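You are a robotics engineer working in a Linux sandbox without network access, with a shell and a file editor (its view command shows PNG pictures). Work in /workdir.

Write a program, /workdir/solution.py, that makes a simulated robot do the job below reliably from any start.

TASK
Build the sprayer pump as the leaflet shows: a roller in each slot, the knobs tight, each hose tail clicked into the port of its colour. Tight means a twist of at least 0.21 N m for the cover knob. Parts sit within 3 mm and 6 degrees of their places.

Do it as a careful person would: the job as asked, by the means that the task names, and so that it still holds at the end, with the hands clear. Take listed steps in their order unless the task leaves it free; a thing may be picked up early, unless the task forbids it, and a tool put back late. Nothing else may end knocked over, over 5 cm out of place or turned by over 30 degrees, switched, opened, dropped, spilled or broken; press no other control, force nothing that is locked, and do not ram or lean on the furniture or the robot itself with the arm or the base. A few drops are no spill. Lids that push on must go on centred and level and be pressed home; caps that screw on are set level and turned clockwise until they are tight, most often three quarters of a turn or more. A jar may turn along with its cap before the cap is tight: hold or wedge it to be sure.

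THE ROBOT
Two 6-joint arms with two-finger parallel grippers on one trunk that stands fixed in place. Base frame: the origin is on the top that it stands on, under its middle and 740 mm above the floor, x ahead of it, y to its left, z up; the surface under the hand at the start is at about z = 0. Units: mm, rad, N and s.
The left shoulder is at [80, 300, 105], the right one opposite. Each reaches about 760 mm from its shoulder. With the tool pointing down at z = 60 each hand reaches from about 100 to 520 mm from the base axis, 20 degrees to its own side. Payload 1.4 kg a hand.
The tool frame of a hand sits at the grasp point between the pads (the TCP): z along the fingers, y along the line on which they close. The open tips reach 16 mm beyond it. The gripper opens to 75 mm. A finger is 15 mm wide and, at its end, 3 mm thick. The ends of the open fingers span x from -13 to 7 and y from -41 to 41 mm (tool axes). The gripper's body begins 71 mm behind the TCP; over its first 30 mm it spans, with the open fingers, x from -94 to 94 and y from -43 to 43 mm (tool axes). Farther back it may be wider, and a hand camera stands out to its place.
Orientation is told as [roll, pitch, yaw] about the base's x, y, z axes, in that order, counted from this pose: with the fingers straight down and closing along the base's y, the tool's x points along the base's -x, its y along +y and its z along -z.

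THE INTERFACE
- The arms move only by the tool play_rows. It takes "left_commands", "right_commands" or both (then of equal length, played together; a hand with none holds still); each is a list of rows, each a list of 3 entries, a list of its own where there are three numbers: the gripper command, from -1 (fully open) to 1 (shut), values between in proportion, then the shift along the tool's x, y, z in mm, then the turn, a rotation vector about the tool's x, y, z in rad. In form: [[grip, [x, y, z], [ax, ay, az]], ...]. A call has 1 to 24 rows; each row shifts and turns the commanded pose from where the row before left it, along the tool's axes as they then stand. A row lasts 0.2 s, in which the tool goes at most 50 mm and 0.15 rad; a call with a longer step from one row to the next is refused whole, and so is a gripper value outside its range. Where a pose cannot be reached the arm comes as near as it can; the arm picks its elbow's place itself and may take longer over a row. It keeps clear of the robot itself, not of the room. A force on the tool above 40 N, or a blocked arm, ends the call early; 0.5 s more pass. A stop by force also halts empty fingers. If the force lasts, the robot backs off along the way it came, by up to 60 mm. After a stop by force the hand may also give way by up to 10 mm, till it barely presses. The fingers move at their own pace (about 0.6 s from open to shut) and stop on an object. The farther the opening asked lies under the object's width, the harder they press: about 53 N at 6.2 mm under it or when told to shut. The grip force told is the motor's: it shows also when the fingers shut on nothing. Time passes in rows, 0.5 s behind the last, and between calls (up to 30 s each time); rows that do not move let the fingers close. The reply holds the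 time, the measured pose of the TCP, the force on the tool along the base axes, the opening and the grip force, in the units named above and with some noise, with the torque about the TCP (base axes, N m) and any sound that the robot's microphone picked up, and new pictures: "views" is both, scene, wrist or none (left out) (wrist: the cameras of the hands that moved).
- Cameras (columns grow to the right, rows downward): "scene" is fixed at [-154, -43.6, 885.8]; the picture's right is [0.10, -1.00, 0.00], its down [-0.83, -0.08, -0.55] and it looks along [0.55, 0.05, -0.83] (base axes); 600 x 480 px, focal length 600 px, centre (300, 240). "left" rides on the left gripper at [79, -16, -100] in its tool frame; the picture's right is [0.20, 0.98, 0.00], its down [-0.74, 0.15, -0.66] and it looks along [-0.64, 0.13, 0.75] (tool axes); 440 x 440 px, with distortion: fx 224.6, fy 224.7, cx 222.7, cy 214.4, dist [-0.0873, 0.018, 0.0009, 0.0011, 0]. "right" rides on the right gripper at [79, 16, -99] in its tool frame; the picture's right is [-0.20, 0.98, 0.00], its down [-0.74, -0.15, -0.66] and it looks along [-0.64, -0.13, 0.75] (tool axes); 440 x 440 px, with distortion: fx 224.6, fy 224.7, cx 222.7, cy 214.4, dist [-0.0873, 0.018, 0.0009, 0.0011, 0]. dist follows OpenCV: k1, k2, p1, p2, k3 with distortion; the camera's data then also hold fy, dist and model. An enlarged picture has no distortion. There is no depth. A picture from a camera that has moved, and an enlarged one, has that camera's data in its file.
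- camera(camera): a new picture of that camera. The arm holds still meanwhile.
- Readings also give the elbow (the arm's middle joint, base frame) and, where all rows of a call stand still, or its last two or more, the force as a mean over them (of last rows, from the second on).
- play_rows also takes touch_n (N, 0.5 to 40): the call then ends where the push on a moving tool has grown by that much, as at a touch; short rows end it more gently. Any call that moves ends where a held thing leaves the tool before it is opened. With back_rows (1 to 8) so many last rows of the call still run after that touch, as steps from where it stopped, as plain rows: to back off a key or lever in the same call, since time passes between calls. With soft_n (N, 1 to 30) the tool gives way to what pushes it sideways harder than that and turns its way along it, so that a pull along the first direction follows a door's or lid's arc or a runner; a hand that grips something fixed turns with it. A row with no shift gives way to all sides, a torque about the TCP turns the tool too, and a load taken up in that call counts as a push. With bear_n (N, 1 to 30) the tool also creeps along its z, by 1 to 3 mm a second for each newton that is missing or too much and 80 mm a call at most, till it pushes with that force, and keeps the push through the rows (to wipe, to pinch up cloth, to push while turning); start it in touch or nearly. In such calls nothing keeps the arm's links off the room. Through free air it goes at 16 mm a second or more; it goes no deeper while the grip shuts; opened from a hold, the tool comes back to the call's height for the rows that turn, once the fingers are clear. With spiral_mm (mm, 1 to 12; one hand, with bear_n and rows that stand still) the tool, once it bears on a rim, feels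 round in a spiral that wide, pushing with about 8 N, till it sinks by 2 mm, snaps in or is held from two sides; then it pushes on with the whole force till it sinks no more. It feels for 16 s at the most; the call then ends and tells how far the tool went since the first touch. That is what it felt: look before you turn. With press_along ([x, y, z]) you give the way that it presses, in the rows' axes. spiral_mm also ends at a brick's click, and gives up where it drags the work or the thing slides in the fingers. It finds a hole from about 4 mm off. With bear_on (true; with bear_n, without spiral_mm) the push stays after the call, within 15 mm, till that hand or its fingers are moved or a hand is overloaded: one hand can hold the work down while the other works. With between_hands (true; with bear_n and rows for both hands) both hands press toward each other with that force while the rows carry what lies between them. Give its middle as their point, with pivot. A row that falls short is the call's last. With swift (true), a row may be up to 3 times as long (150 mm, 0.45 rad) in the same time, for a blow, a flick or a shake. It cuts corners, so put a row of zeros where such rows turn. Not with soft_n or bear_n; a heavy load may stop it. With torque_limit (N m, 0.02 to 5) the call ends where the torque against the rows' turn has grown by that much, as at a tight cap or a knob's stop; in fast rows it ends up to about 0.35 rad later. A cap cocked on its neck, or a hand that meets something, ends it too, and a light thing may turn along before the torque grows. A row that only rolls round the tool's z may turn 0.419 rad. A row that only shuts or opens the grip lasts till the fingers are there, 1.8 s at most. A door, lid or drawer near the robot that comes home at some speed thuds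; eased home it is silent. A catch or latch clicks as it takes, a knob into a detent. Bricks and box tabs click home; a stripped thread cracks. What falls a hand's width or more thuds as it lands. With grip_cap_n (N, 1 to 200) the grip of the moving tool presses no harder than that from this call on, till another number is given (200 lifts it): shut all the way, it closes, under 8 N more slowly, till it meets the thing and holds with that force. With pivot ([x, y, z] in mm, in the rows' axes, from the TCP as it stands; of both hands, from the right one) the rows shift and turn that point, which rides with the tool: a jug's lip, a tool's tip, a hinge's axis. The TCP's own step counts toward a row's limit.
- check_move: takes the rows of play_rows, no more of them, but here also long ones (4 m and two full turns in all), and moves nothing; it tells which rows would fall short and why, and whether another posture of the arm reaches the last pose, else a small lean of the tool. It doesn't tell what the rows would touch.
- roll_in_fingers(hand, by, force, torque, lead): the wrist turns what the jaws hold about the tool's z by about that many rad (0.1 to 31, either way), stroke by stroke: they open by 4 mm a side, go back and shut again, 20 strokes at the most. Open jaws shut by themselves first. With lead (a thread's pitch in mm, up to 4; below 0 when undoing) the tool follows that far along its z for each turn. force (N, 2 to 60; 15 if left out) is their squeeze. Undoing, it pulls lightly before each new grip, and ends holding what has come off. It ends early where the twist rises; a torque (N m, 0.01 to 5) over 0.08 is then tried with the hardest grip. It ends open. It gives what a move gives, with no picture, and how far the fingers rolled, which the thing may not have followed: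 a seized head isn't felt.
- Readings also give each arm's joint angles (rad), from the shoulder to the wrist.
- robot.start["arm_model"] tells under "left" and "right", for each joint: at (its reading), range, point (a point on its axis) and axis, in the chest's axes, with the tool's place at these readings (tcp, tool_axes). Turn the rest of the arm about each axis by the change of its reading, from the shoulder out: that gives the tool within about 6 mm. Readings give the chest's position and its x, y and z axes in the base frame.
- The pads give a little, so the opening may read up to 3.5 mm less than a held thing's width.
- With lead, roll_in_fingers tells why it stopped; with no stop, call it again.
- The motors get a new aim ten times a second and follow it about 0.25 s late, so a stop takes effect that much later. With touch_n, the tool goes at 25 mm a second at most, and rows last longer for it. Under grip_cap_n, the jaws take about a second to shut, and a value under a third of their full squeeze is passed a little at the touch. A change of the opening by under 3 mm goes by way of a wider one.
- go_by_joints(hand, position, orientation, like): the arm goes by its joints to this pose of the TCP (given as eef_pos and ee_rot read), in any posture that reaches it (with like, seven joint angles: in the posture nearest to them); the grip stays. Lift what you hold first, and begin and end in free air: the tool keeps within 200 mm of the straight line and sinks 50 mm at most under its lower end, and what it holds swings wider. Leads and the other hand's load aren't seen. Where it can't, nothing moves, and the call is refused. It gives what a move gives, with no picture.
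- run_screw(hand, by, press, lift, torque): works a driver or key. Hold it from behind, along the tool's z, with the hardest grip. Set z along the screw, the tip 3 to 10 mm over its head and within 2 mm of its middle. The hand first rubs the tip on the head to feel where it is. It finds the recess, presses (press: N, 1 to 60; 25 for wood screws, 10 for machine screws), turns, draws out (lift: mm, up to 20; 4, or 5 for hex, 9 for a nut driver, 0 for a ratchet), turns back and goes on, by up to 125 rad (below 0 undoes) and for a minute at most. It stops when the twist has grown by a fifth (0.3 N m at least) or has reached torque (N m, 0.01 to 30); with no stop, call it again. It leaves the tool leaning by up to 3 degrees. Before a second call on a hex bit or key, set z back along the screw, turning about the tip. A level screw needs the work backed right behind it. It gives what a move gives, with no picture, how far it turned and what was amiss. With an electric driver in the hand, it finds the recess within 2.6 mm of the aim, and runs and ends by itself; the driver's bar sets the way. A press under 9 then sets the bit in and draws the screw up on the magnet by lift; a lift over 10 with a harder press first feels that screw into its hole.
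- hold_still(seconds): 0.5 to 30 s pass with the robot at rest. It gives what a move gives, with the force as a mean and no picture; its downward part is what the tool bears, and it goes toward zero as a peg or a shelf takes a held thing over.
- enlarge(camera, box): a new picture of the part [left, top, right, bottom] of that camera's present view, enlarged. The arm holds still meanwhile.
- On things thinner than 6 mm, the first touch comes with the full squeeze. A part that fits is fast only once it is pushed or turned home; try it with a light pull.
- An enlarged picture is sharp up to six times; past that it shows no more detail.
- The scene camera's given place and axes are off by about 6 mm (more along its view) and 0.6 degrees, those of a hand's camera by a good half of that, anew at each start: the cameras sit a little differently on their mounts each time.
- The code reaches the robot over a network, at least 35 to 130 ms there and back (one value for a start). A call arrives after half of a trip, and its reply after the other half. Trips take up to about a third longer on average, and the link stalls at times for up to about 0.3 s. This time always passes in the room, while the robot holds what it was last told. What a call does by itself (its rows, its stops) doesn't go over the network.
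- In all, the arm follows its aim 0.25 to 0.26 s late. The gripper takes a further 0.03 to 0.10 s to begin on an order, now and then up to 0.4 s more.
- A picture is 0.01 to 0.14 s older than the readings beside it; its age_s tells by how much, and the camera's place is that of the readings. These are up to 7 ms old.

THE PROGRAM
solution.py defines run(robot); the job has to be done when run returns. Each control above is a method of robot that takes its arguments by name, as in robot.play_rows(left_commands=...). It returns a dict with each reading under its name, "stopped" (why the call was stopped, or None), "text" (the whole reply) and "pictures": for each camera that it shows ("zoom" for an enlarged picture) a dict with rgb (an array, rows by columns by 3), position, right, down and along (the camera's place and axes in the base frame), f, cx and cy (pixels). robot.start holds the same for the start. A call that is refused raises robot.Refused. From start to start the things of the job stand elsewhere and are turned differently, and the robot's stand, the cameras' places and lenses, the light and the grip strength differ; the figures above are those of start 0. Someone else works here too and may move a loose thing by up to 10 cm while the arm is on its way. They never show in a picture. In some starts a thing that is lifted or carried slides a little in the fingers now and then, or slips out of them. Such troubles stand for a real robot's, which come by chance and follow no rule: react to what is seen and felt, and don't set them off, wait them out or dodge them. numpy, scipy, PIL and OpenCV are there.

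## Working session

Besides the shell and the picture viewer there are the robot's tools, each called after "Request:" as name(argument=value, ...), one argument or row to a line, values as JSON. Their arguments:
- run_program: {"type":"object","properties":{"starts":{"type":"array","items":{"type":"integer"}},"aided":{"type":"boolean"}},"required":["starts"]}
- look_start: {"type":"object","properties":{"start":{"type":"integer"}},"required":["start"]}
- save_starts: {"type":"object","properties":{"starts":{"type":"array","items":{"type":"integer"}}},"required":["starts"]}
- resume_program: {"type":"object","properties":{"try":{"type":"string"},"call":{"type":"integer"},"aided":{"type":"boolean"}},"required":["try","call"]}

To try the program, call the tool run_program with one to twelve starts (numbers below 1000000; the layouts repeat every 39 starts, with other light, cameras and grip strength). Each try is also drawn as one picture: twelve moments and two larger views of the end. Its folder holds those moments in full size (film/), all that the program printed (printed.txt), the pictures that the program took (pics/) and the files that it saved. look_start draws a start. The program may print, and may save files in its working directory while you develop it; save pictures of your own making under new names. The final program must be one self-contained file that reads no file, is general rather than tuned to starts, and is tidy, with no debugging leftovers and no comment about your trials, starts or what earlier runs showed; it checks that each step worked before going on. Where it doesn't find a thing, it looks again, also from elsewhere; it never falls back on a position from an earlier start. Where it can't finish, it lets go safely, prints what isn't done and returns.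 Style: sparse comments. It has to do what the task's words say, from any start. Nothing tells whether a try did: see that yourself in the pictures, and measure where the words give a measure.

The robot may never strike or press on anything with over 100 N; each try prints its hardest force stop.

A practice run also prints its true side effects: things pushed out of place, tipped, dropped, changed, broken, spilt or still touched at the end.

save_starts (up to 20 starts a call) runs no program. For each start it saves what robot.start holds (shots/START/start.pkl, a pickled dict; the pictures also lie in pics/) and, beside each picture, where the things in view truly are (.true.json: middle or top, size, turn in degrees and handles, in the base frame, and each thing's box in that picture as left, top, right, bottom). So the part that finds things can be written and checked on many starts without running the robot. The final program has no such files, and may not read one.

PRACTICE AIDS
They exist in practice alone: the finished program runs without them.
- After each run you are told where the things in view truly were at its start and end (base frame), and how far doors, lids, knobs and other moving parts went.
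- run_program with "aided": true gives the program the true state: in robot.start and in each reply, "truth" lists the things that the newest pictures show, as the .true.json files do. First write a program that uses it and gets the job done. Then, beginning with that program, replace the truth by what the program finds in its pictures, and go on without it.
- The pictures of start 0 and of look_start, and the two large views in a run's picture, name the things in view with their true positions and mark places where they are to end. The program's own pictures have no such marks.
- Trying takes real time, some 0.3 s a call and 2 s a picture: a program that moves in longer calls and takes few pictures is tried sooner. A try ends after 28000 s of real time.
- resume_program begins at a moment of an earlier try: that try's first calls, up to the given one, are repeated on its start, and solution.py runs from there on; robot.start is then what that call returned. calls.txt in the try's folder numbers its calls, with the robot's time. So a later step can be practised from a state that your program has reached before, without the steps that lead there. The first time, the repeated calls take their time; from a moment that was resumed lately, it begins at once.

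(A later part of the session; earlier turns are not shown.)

```bash
cd /workdir && wc src/*.py && cat src/e_job.py
```

```text
   89   318  2337 src/a_geom.py
  244  1430  9636 src/b_shapes.py
  125   873  7241 src/c_vision.py
  284  1521 13872 src/d_arm.py
  648  3805 31972 src/e_job.py
 1390  7947 65058 total
# ---------------------------------------------------------------- parts

# Each part's frame sits in the middle of its top. shapes: its outline standing, held and fitted;
# top: its height on the board; seated: in the pump; depth: how far down the fingertips reach;
# period: its symmetry; bulk: enclosing cylinders (radius, low, high); patch: its (hue, size, z)
# from afar; edges: how many outline points prove it; slack: how far the fingers open to leave it.
Part = namedtuple('Part', 'name count shapes top seated width depth period bulk patch edges slack', defaults=[8])
Shapes = namedtuple('Shapes', 'standing held fitted')
ROTOR = Part('rotor', 1, Shapes(rotor_shape, rotor_shape, seated_rotor_shape), 106, 116.5, 16, 30, PI / 3,
             ((33, -82, -51), (8.5, -92, 0)), ('dark', 18, -66), 70)
ROLLER = Part('roller', 6, Shapes(roller_shape, whole_roller_shape, seated_roller_shape), 45, 65.6, 16, 9, 0,
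              ((8.5, -31, 0),), ('pale', 6, -9), 25)
COVER = Part('cover', 1, Shapes(cover_shape, cover_shape, seated_cover_shape), 51, 91.2, 46, 11, 2 * PI,
             ((53, -25, -15), (23.5, -15, 0)), ('blue', 15, -13), 110)
BEARING = Part('bearing', 1, Shapes(bearing_shape, bearing_shape, seated_bearing_shape), 34, 96.2, 32, 9, 0,
               ((16.5, -20, 0),), ('ungreen', 9, -2), 65)
KNOB = Part('knob', 3, Shapes(knob_shape, knob_shape, knob_shape), 38, 100.3, 31, 9, PI / 3,
            ((16.5, -24, 0),), ('dark', 9, -6), 50)
TAILS = {hue: Part(f'{hue} hose tail', 1,
                   Shapes(*(partial(shape, hue=hue) for shape in (tail_shape, whole_tail_shape, seated_tail_shape))),
                   72, 98.2, 16.5, 27, PI / 3, ((14.5, -42, -32), (9, -58, 0)), (hue, 9, -27), 45, 17) for hue in PORTS}
PARTS = (ROTOR, ROLLER, COVER, BEARING, KNOB, *TAILS.values())
HOUSING = [(0, 0, 48, 0, RIM), *((x, y, 4.5, 0, STUD) for x, y, _ in STUDS),
           *((x, y, 10, 0, RIM) for x, y, _ in STUDS), *((x, y, 15.5, 0, PORT) for x, y, _ in PORTS.values())]
Way = namedtuple('Way', 'cost yaw swing leeway')
TIP, EDGE = 16.0, 5.5  # the fingers' end and their near edge, from the TCP
PROBES = ((0, 0), (0, 0), (-1.6, 0), (1.6, 0), (0, 1.6), (0, -1.6), (-2.8, 1), (-2.8, -1), (2.8, 1), (2.8, -1))


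class Thing:
    """One part: where it is, where it can be put back, and where it would land if let go."""

    def __init__(self, part, pose):
        self.part, self.pose, self.home, self.landing = part, pose, pose, None

    @property
    def place(self):
        return self.pose[:3, 3]

    @property
    def length(self):
        return -min(low for _, low, _ in self.part.bulk)

    @property
    def posts(self):
        centres = [moved(self.pose, UP * (low + high) / 2) for _, low, high in self.part.bulk]
        return [(x, y, radius, z - (high - low) / 2, z + (high - low) / 2)
                for (x, y, z), (radius, low, high) in zip(centres, self.part.bulk)]


def grasp_of(part, yaw, tilt):
    """The tool's pose in the part's frame."""
    return hand_pose(-part.depth * UP, yaw, tilt) @ frame(-TIP * UP)


def clearance(tool, width, posts):
    corners = np.array(hand_hulls(width)[:4])
    shares = np.linspace(0, 1, 8)[:, None, None, None]
    rims = np.concatenate([corners, (corners + corners[:, [2, 3, 0, 1, 6, 7, 4, 5]]) / 2], 1)
    fingers = shares * rims[:, [0, 1, 2, 3, 8, 9]] + (1 - shares) * rims[:, [4, 5, 6, 7, 12, 13]]
    body = np.stack(np.meshgrid(np.linspace(-94, 94, 15), np.linspace(-43, 43, 7), -68), -1)
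    points, posts = moved(tool, np.r_[fingers.reshape(-1, 1, 3), body.reshape(-1, 1, 3)]), np.array(posts)
    return np.maximum(norm(points[..., :2] - posts[:, :2], axis=2) - posts[:, 2], points[..., 2] - posts[:, 4]).min()


def likeliest(finds, count):
    return [pose for _, pose in sorted(finds, key=lambda find: -find[0])[:count]]


def seek(view, part, place, radius, yaws=None):
    """The best fit of an upright part near a place."""
    yaws = np.arange(0, part.period + 1e-6, .2) if yaws is None else yaws
    finds = [find for find in view.search(part.shapes.standing, upright(place), radius, yaws)[:2] if find[0] > .22]
    fits = [fit([(view, part.shapes.standing)], pose, (5, 3, .02, .15), reach=3) for _, pose in finds]
    return max(fits, key=lambda found: found.count, default=Fit(upright(place), 0, 0))


def proven(found, part):
    return found.share > .62 and found.count >= part.edges


# ---------------------------------------------------------------- the job

def park(arm):
    """Lifts the idle hand and swings it to its own side."""
    arm.sweep(*(arm.eased(hand_pose(arm.shoulder + 200 * heading(yaw) + 260 * UP, yaw, 0))
                for yaw in (arm.bearing(arm.tool[:3, 3]), .35 * np.sign(arm.shoulder[1]))))


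class Job:
    def __init__(self, robot):
        self.robot, self.arm = robot, Arm(robot, 'left')
        self.loose, self.fitted, self.flaws = [], [], []
        self.held, self.hold, self.grasp, self.pump = None, np.eye(4), np.eye(4), np.eye(4)

    def lookout(self, bearing, radius=290, height=200):
        return self.arm.eased(hand_pose(self.arm.shoulder + radius * heading(bearing) + height * UP, bearing, 0))

    def sighting(self, view, finds):
        fits = [fit([(view, empty_pump_shape)], pose, (10, 10, .06, .1), reach=7) for pose in likeliest(finds, 2)]
        best = max(fits, key=lambda found: found.count, default=None)
        if best and best.share > .62 and best.count > 130:
            pump = fit([(view, empty_pump_shape)], best.pose, (10, 10, .1, .1), reach=1.5).pose
            return [(self.arm.motors, self.arm.side, inv(pump) @ view.camera)]
        return []

    def find_pump(self):
        arm = self.arm
        for radius in (290, 220):
            for bearing in np.array([-.6, -.2, -1., .2, -1.4]):
                arm.sweep(self.lookout(bearing, radius))
                view = arm.look()
                for place in view.blobs('blue', 35, 40)[:3]:
                    finds = view.search(empty_pump_shape, upright(place * (1, 1, 0)), 60, np.arange(48) * PI / 24)
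                    sightings = self.sighting(view, finds)
                    if sightings:
                        return arm.calibrate(sightings)
        raise Failure('the pump housing was not found')

    def calibrate(self, skew):
        """Looks at the pump from all round, and at the fingertips, to learn the arm's errors."""
        arm, sightings, fingers = self.arm, [], []
        bearing = arm.bearing(MID) + skew
        for turn, tilt, back, side, height in (
                (0, .2, 20, 0, 185), (0, .3, 0, -20, 150), (-.6, .15, 10, 50, 150), (-1.3, .1, 0, 0, 160),
                (-.7, .3, -30, -50, 170), (0, 0, 90, -70, 150), (0, .1, 70, 70, 135), (0, .4, -30, 90, 190),
                (.6, .3, -20, 50, 165), (1.3, .1, 0, 0, 150), (.6, .1, 20, -50, 140), (0, 0, 40, 0, 125)):
            place = -back * heading(bearing + turn) + side * heading(bearing + PI / 2) + height * UP
            arm.sweep(arm.eased(hand_pose(place, bearing + turn, tilt)))
            view = arm.look(45 * UP, 125)
            sightings += self.sighting(view, view.search(empty_pump_shape, np.eye(4), 24, (-.1, 0, .1)))
            if sightings:
                arm.calibrate(sightings)
            if abs(turn) > .5 and side <= 0:
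                fingers += [self.finger_sight(width) for width in (20, 75)]
        if len(sightings) < 6:
            raise Failure('the pump housing was not seen well enough')
        self.find_fingers(fingers)
        arm.calibrate(sightings)

    def finger_sight(self, width):
        arm = self.arm
        arm.open_to(width)
        view = arm.look(arm.tool[:3, 3], 52)
        view.camera, view.free[5:-5, 5:-5] = arm.mount, 1
        return view, partial(finger_shape, width=arm.width)

    def find_fingers(self, sights):
        finds = [view.search(shape, frame(z * UP), 18)[0] for view, shape in sights for z in range(-15, 16, 5)]
        best = max((fit(sights, np.eye(4), (6, 6, .005, .005), pose, 2) for pose in likeliest(finds, 8)),
                   key=lambda found: found.count)
        if best.share < .55:
            raise Failure('the fingertips were not seen')
        self.arm.mount = inv(best.pose) @ self.arm.mount

    def prepare(self):
        for skew in (0, .15, -.15):
            try:
                self.find_pump()
                self.calibrate(skew)
                return self.survey()
            except Failure as trouble:
                print(f'looking round: {trouble}')
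        raise Failure('gave up looking round')

    def missing(self, part):
        return part.count - sum(thing.part is part for thing in self.loose + self.fitted)

    def spot(self, view):
        """Takes note of the parts in a view that are not yet known."""
        def free(place, room):
            on_pump = abs(place[0]) < 110 and abs(place[1]) < 50
            return not on_pump and norm(place) < 450 and all(norm((place - thing.place)[:2]) > room for thing in self.loose)

        for part in PARTS:
            hue, size, z = part.patch
            for place in [place for place in view.blobs(hue, size, part.top + z) if free(place, 15)][:part.count + 5]:
                if self.missing(part):
                    found = seek(view, part, place - z * UP, 1.4 * size + 4)
                    if proven(found, part) and free(found.pose[:3, 3], 15):
                        self.loose.append(Thing(part, upright((*found.pose[:2, 3], part.top), yaw_of(found.pose))))

    def survey(self):
        arm = self.arm
        for radius, turns in ((290, (.45, 0, -.4, -.75, .8)), (350, (.65, .25, -.2, -.6)), (220, (-.7, -.2, .3, .8))):
            for turn in turns:
                if any(map(self.missing, PARTS)):
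                    self.travel(self.lookout(arm.bearing(MID) + turn, radius))
                    self.spot(arm.look(moved(arm.tool @ arm.mount, (0, -42, 100)), 54))

    def posts(self, but=None):
        return HOUSING + [post for thing in self.loose + self.fitted if thing is not but for post in thing.posts]

    def screens(self, but=None):
        return [post for thing in self.loose + self.fitted if thing is not but for post in thing.posts]

    def overhead(self, pose):
        """The pose, raised if need be so that hand and load pass over everything on the board."""
        low = moved(self.hold, -self.held.length * UP) if self.held else TIP * UP
        rise = max(post[4] for post in self.posts(self.held)) + 22 - moved(pose, low)[2]
        return self.arm.eased(raised(pose, max(rise, 0)))

    def travel(self, target):
        arm = self.arm
        tops = [(self.overhead(pose), pose) for pose in (arm.tool, target)]
        if not arm.sweep(*(top for top, pose in tops if top[2, 3] > pose[2, 3] + 3), target):
            raise Failure('the arm was stopped on its way')

    def ways(self, thing, pose, rise, tilt, gap, budget=np.inf):
        """Each way for the hand to stand at a part's pose and above it."""
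        arm, posts, ways = self.arm, self.posts(thing), []
        for yaw in np.arange(48) * PI / 24:
            swing = wrap(yaw_of(pose) + yaw - arm.bearing(pose[:3, 3]))
            if abs(swing) > min(2.1, budget):
                continue
            tool = pose @ grasp_of(thing.part, yaw, tilt)
            room = min(clearance(tool, thing.part.width + more, posts) for more in (0, gap))
            cost = abs(swing) + max(0, 6 - room)
            leeway = arm.leeway(raised(tool, rise)) if room > 1 and cost < budget else 0
            leeway = min(leeway, arm.leeway(tool)) if leeway > .025 else 0
            if leeway > .025:
                ways.append(Way(cost + 40 * max(0, .1 - leeway), yaw, swing, leeway))
        return ways

    def plan(self, thing, seat, drop, high):
        """Chooses a grasp, and the seat turned to suit it, that the arm reaches at both ends."""
        period, plans = thing.part.period, [(np.inf, 0, 0, 0)]
        for tilt in sorted(np.arange(-5, 14) * .06, key=abs):
            low, budget = drop and drop + EDGE * abs(tilt), min(plans)[0] - 6 * abs(tilt)
            ends = self.ways(thing, raised(seat, low), high - low, tilt, thing.part.slack, budget)
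            starts = self.ways(thing, thing.pose, 22, tilt, 22, budget - min(ends).cost) if ends else []
            plans += [(6 * abs(tilt) + start.cost + end.cost, tilt, start.yaw, end.yaw) for start in starts for end in ends
                      if not period or abs(wrap(end.yaw - start.yaw, period)) < .01]
        if len(plans) == 1:
            raise Failure('there is no way to hold it')
        _, tilt, start, end = min(plans)
        return grasp_of(thing.part, start, tilt), seat @ upright(MID, end - start)

    def plan_strokes(self, thing, seat):
        """Chooses a grasp, the seat turned to where a stroke begins, and the stroke's angle."""
        plans = []
        for tilt in np.arange(1, 12) * .06:
            if plans and min(plans)[0] < 4 * tilt - PI:
                break
            starts = self.ways(thing, thing.pose, 22, tilt, 22)
            swings = np.sort([way.swing for way in self.ways(thing, seat, 14, tilt, 16) if way.leeway > LEEWAY])
            run = max(np.split(swings, np.flatnonzero(np.diff(swings) > .2) + 1), key=len)
            if starts and len(run) > 4:
                angle = min(np.ptp(run), PI)
                plans.append((4 * tilt - angle, tilt, min(starts).yaw, run.mean() + angle / 2, angle))
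        if not plans:
            raise Failure('there is no way to turn it')
        _, tilt, yaw, first, angle = min(plans)
        return grasp_of(thing.part, yaw, tilt), upright(seat[:3, 3], self.arm.bearing(seat[:3, 3]) + first - yaw), angle

    def gaze(self, thing, margin=8):
        radius = max(radius for radius, _, _ in thing.part.bulk)
        return self.arm.look(moved(thing.pose, -.5 * thing.length * UP), .5 * thing.length + radius + margin, self.screens(thing))

    def recognise(self, thing, place, radius, yaws=None):
        """The pose of an upright part that is expected near a place, or None."""
        view, fits = self.gaze(thing), []
        for rise in (0, 3, -3):
            if all(found.share < .75 for found in fits):
                fits.append(seek(view, thing.part, place + rise * UP, radius, yaws))
        best = max(fits, key=lambda found: found.count)
        if best.share > .5 and best.count > thing.part.edges / 2:
            return upright(best.pose[:3, 3], yaw_of(best.pose))

    def locate(self, thing, radius):
        turns = np.array([0, -.1, .1] if thing.part.period else [0])
        pose = self.recognise(thing, thing.place, radius, yaw_of(thing.pose) + turns)
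        if pose is None:
            self.loose.remove(thing)
            raise Failure('it is no longer where it was')
        thing.pose = thing.home = pose

    def pick(self, thing, grasp):
< truncated lines 285-327 >
...           thing.pose, self.hold = found.pose, inv(self.arm.tool) @ found.pose
        return found.share > .5

    def check_hold(self, strictly=False):
        if not self.find_hold() and strictly:
            raise Failure('it is not seen in the fingers')
        if self.depth < max(4.5, self.held.part.depth - 10) or lean_of(self.grasp @ self.hold) > .1:
            raise Failure('it has slid in the fingers')

    def follow_pump(self, view, shape, edges):
        """Updates the pump's pose from a view. Gives the share of its outline that was seen."""
        found = fit([(view, shape)], self.pump, (3, 2, .01, .02), reach=4)
        if found.share > .5 and found.count > edges:
            self.pump = found.pose
        return found.share

    def check_pump(self):
        if self.held:
            self.held.pose = self.arm.tool @ self.hold
        cover = next((thing for thing in self.fitted if thing.part is COVER), None)
        view = self.arm.look(50 * UP, 120, self.screens(cover) + (self.held.posts if self.held else []))
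        if self.follow_pump(view, closed_pump_shape if cover else pump_shape, 50) < .3:
            raise Failure('the pump is not seen where it was')

    def check_rotor(self):
        rotor = self.fitted[0]
        screens = [post for thing in self.loose + [self.held] if thing for post in thing.posts]
        view = self.arm.look(moved(self.pump, AXLE + RIM * UP), 48, screens)
        seat = self.pump @ upright(AXLE + ROTOR.seated * UP, yaw_of(rotor.pose))
        found = fit([(view, seated_rotor_shape)], seat, (.7, .4, .003, .06), reach=3)
        if found.share > .5 and found.count > 30:
            pose = inv(self.pump) @ found.pose
            rotor.pose = upright((*pose[:2, 3], ROTOR.seated), yaw_of(pose))

    def inspect(self, thing, swings=(None, 1, -1, 0)):
        """How far off its seat a part is seen, from other sides too if need be; None if it is not there."""
        arm, part, seat = self.arm, thing.part, self.pump @ thing.pose
        shaft = [(*moved(self.pump, AXLE)[:2], 9, RIM, ROTOR.seated)] if part in (ROLLER, BEARING) else []
        play, yaws = 11 if part is ROLLER else 4, np.arange(-3, 4) * .15 if part.period else (0,)
        for swing in swings:
            if swing is not None:
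                yaw = arm.bearing(seat[:3, 3]) + swing
                self.travel(self.overhead(hand_pose(seat[:3, 3] + 30 * heading(yaw), yaw, 0)))
            view = arm.look(moved(seat, min(0, part.patch[2] + 9) * UP), 2 * part.patch[1] + 24, shaft)
            if part is ROLLER:
                self.follow_pump(view, pump_shape, 30)
                seat = self.pump @ thing.pose
            if len(view.outline(part.shapes.fitted, seat)) > 24:
                merit, pose = view.search(part.shapes.fitted, seat, play + 2, yaws)[0]
                if merit > (.65 if part is ROLLER else .35) and norm((pose - seat)[:3, 3]) < play:
                    return (fit([(view, part.shapes.fitted)], pose, (2, .1, .003, .01), reach=1.5).pose - seat)[:3, 3]

    def sits(self, thing, seat):
        """Counts a part as fitted if it is seen in that seat."""
        self.fitted.append(thing)
        thing.pose = seat
        offset = self.inspect(thing)
        if offset is None:
            self.fitted.pop()
        elif thing.part is ROLLER and not self.nudge(thing, offset):
            self.flaws.append('the seating of a roller')
        return offset is not None

    def bring(self, thing, grasp, seat, high):
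        """Picks a part up and holds it `high` over its seat."""
        arm = self.arm
        self.pick(thing, grasp)
        self.travel(self.overhead(raised(self.pump @ seat, high + 10) @ inv(self.hold)))
        thing.landing = raised(seat, 8.7 * (thing.part is KNOB))
        self.check_hold()
        arm.slide(arm.eased(raised(self.pump @ seat, high + 10) @ inv(self.hold)))
        arm.settle(self.foot, 2.5)
        arm.slide(raised(self.pump @ seat, high) @ inv(self.hold), pace=5)
        self.check_hold()
        self.check_pump()

    def fetch(self, part, seat, drop, high):
        """Brings the nearest such part over its seat, which comes back turned to suit the grasp."""
        thing = self.nearest(part, self.arm.shoulder)
        grasp, seat = self.plan(thing, seat, drop, high)
        self.bring(thing, grasp, seat, high)
        return seat

    @property
    def foot(self):
        return moved(self.hold, -self.held.length * UP)

    @property
    def depth(self):
        return -moved(inv(self.hold), TIP * UP)[2]

    def lower(self, seat, until, gate=-9, force=8):
        return self.arm.lower(self.pump @ seat @ inv(self.hold), self.foot, until, gate, force)

    def insert(self, seat, until, gate, enough, force=8):
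        """Lowers the held part through a gate. Where it lands higher than `enough`, looks again and tries close by."""
        arm = self.arm
        for ahead, aside in PROBES:
            sight = moved(arm.tool, self.foot) - moved(arm.tool, arm.mount[:3, 3])
            bearing = np.arctan2(sight[1], sight[0])
            aim = frame(ahead * heading(bearing) + aside * heading(bearing + PI / 2)) @ seat
            height = self.lower(aim, until, gate, force)
            if height < enough:
                return aim
            arm.slide(raised(self.pump @ seat, max(height, gate) + 12) @ inv(self.hold), pace=5)
            arm.slide(raised(self.pump @ seat, max(height, gate) + 9) @ inv(self.hold))
            self.check_hold()
            self.check_pump()
        raise Failure('it would not go in')

    def let_go(self):
        """Takes the push off, lest the hand sink as it opens, and lifts clear."""
        arm, part = self.arm, self.held.part
        push = -arm.miss(self.foot)[2]
        if push > 2:
            arm.slide(raised(arm.wanted, push - 1), pace=4)
        arm.open_to(part.width + part.slack)
        self.held = None
        arm.slide(arm.eased(raised(arm.tool, part.depth + 10)), pace=6)

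    def release(self, seat):
        thing = self.held
        self.let_go()
        if 'pop' in self.arm.sound or not self.sits(thing, seat):
            self.mislay(thing)
            raise Failure('it is not in its place')

    def mislay(self, thing):
        """A hose tail that is not fast may still stand in its port, so it is sought there first."""
        if thing.part in TAILS.values():
            thing.pose = raised(thing.landing, 4)
            self.loose.append(thing)

    def nearest(self, part, place):
        things = [thing for thing in self.loose if thing.part is part]
        if not things:
            raise Failure('it was not found')
        return min(things, key=lambda thing: norm((thing.place - place)[:2]))

    def fit_rotor(self):
        seat = self.fetch(ROTOR, upright(AXLE + ROTOR.seated * UP), 0, 44)
        self.insert(frame(-.4 * AXLE) @ seat, 22, 31.6, 25)
        self.check_hold()
        self.check_pump()
        self.insert(seat, -2, 10, 2.5)
        self.release(seat)

    def slot(self, index):
        return upright(moved(self.fitted[0].pose, SLOT * heading(index * PI / 3)) * (1, 1, 0) + ROLLER.seated * UP)

    def fit_roller(self):
        empty = [index for index in range(6)
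                 if all(norm(thing.place - self.slot(index)[:3, 3]) > 10 for thing in self.fitted)]
        index = min(empty, key=lambda index: norm(self.slot(index)[:3, 3] - self.arm.shoulder))
        seat = self.fetch(ROLLER, self.slot(index), 11.5, 44)
        self.check_rotor()
        seat[:3, 3] = self.slot(index)[:3, 3]
        self.insert(seat, self.depth + 2.5 + EDGE * (PI - lean_of(self.grasp)), 30.5, 22)
        self.release(seat)

    def nudge(self, roller, offset):
        """Draws a roller that stands out of its slot back in, with the shut fingers flat on its top. True if it is home."""
        arm, out = self.arm, (roller.place - AXLE) * (1, 1, 0) / SLOT
        tips = Thing(ROLLER._replace(width=0, depth=-4), upright(roller.place))
        for beyond in (1.5, .5, 2.5, 0, 3):
            ways = self.ways(tips, tips.pose, 10, 0, 0) if offset is not None and offset @ out > 2.5 else []
            if not ways:
                break
            way = max(ways, key=lambda way: heading(way.yaw) @ out + 10 * min(way.leeway, .06))
            touch = hand_pose(roller.place + offset + beyond * out + TIP * UP, way.yaw, 0)
            arm.aim_grip(0)
            self.travel(arm.eased(raised(self.pump @ touch, 24)))
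            arm.settle(TIP * UP, 1.5)
            arm.slide(raised(self.pump @ touch, 12), pace=5)
            self.check_pump()
            arm.lower(self.pump @ touch, TIP * UP, -4, 1, 4)
            for _ in range(3):
                left = (moved(inv(self.pump) @ arm.tool, TIP * UP) - roller.place) @ out + 5
                arm.slide(frame(-max(left, 0) * out) @ arm.wanted, pace=1.5, bear_n=3)
            arm.slide(arm.eased(raised(arm.wanted, 30)), pace=4)
            arm.adrift = True
            arm.aim_grip(ROLLER.width + 22)
            offset = self.inspect(roller, (1, -1, 0))
        return offset is not None and offset @ out < 3

    def fit_cover(self):
        seat = self.fetch(COVER, upright(AXLE + COVER.seated * UP), 0, 62)
        self.insert(seat, 31, 50, 34)
        self.check_hold()
        self.check_pump()
        self.insert(seat, -2, 18.7, 2)
        self.release(seat)

    def fit_bearing(self):
        seat = self.fetch(BEARING, upright(AXLE + BEARING.seated * UP), 4.6, 54)
        self.insert(seat, 27, 42, 30)
        self.check_hold()
        self.check_pump()
        self.insert(seat, 6, 15, 9)
        self.release(seat)

    def regrip(self, seat, grasp):
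        """Lets go of the knob, turns the hand back and takes it again. Gives its height over the seat."""
        arm, knob = self.arm, self.held
        knob.pose = arm.tool @ self.hold
        arm.open_to(KNOB.width + 16)
        if arm.adrift:
            arm.anchor()
        arm.twist(self.foot, wrap(yaw_of(seat @ grasp @ inv(arm.wanted)) - PI / 2) + PI / 2)
        stud = moved(self.pump, seat[:3, 3])
        seen = self.recognise(knob, np.r_[stud[:2], knob.place[2]], 4)
        if seen is None or norm(seen[:2, 3] - stud[:2]) > 5:
            raise Failure('it is not seen on its stud')
        place = np.r_[(seen[:2, 3] + stud[:2]) / 2, seen[2, 3]]
        self.hold, knob.landing = inv(grasp), raised(seat, place[2] - stud[2])
        arm.slide(upright(place, yaw_of(seat)) @ grasp)
        arm.settle(self.foot, 1.8, 3)
        arm.clasp(KNOB.width)
        return place[2] - stud[2]

    def tighten(self, idle, steps):
        """Turns on by small steps. True once the twist is about twice what is asked."""
        for _ in range(steps):
            self.arm.twist(self.foot, -.06)
            if self.arm.read('torque')[2] > idle + .45:
                return True
        return False

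    def fit_knob(self, stud):
        arm, knob = self.arm, self.nearest(KNOB, stud)
        grasp, seat, angle = self.plan_strokes(knob, upright(stud + KNOB.seated * UP))
        if norm((knob.place - stud)[:2]) < 10:
            self.straddle(self.pump @ upright(knob.place, yaw_of(seat)) @ grasp, KNOB)
            self.loose.remove(knob)
            self.held, self.hold, knob.home = knob, inv(grasp), None
            self.regrip(seat, grasp)
        else:
            self.bring(knob, grasp, seat, 22)
            self.insert(seat, -2, 8.7, 10)
            knob.home = None
        idles = [.1]
        for _ in range(int(9 * 2 * PI / angle)):
            free = arm.twist(self.foot, -angle, torque_limit=.25)
            if free:
                idles.append(arm.read('torque')[2])
            height = self.regrip(seat, grasp)
            if not free and self.tighten(np.median(idles), min(14, int(angle / .06))):
                if height > 4:
                    raise Failure('it is tight before it is down')
                return self.release(seat)
            if not free:
                self.regrip(seat, grasp)
        raise Failure('it would not come tight')

    def fit_tail(self, hue):
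        arm = self.arm
        seat = self.fetch(TAILS[hue], upright(PORTS[hue] + TAILS[hue].seated * UP), 0, 34)
        arm.sound = ''
        aim = self.insert(seat, -1.5, 16.5, 6)
        for force in (15, 22):
            if 'snap' not in arm.sound:
                self.lower(aim, -5, force=force)
        if 'snap' not in arm.sound:
            raise Failure('it did not click in')
        self.release(seat)

    def put_back(self):
        arm, home = self.arm, self.held.home
        if norm((moved(arm.tool, self.foot) - home[:3, 3])[:2]) > 20:
            arm.slide(raised(arm.tool, 25), pace=5)
            self.travel(arm.eased(raised(home, 30) @ inv(self.hold)))
            self.find_hold()
        arm.slide(raised(home, max(0, (arm.tool @ self.hold - home)[2, 3])) @ inv(self.hold), pace=5)
        self.lower(inv(self.pump) @ home, 0, 10)
        self.let_go()

    def free_hand(self):
        """Puts back what the hand carries. Where that can't be, opens, lifts and looks if the part is on the pump."""
        arm, thing = self.arm, self.held
        arm.adrift = True
        if thing and thing.home is not None and arm.least > 0:
            with suppress(Failure):
                return self.put_back()
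        self.held = None
        arm.open_to(arm.width + 12)
        arm.slide(arm.eased(raised(arm.tool, 40)), pace=8)
        if thing and thing.landing is not None:
            if thing.part in TAILS.values():
                self.mislay(thing)
            elif self.sits(thing, thing.landing) and thing.part is KNOB:
                self.loose.append(self.fitted.pop())

    def attempt(self, name, step):
        count = len(self.fitted)
        for again in range(6):
            try:
                if again:
                    self.free_hand()
                    self.survey()
                return len(self.fitted) > count or step()
            except Failure as trouble:
                print(f'{name}: {trouble}')
        self.free_hand()
        raise Failure(f'gave up on the {name}')

    def steps(self):
        return [('rotor', self.fit_rotor),
                *((f'roller {n + 1}', self.fit_roller) for n in range(6)),
                ('cover', self.fit_cover), ('bearing', self.fit_bearing),
                *((f'knob {n + 1}', partial(self.fit_knob, stud)) for n, stud in enumerate(STUDS)),
                *((f'{hue} hose tail', partial(self.fit_tail, hue)) for hue in PORTS)]


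def run(robot):
    job = Job(robot)
    steps = job.steps()
    try:
        park(Arm(robot, 'right'))
        job.prepare()
        while steps:
            job.attempt(*steps[0])
            steps.pop(0)
    except Failure as trouble:
        print(f'Stopped: {trouble}')
    with suppress(Failure):
        job.travel(job.lookout(job.arm.bearing(MID) + .5))
    undone = job.flaws + [name for name, _ in steps]
    print('Not done: ' + ', '.join(undone) if undone else 'The pump is built.')
```

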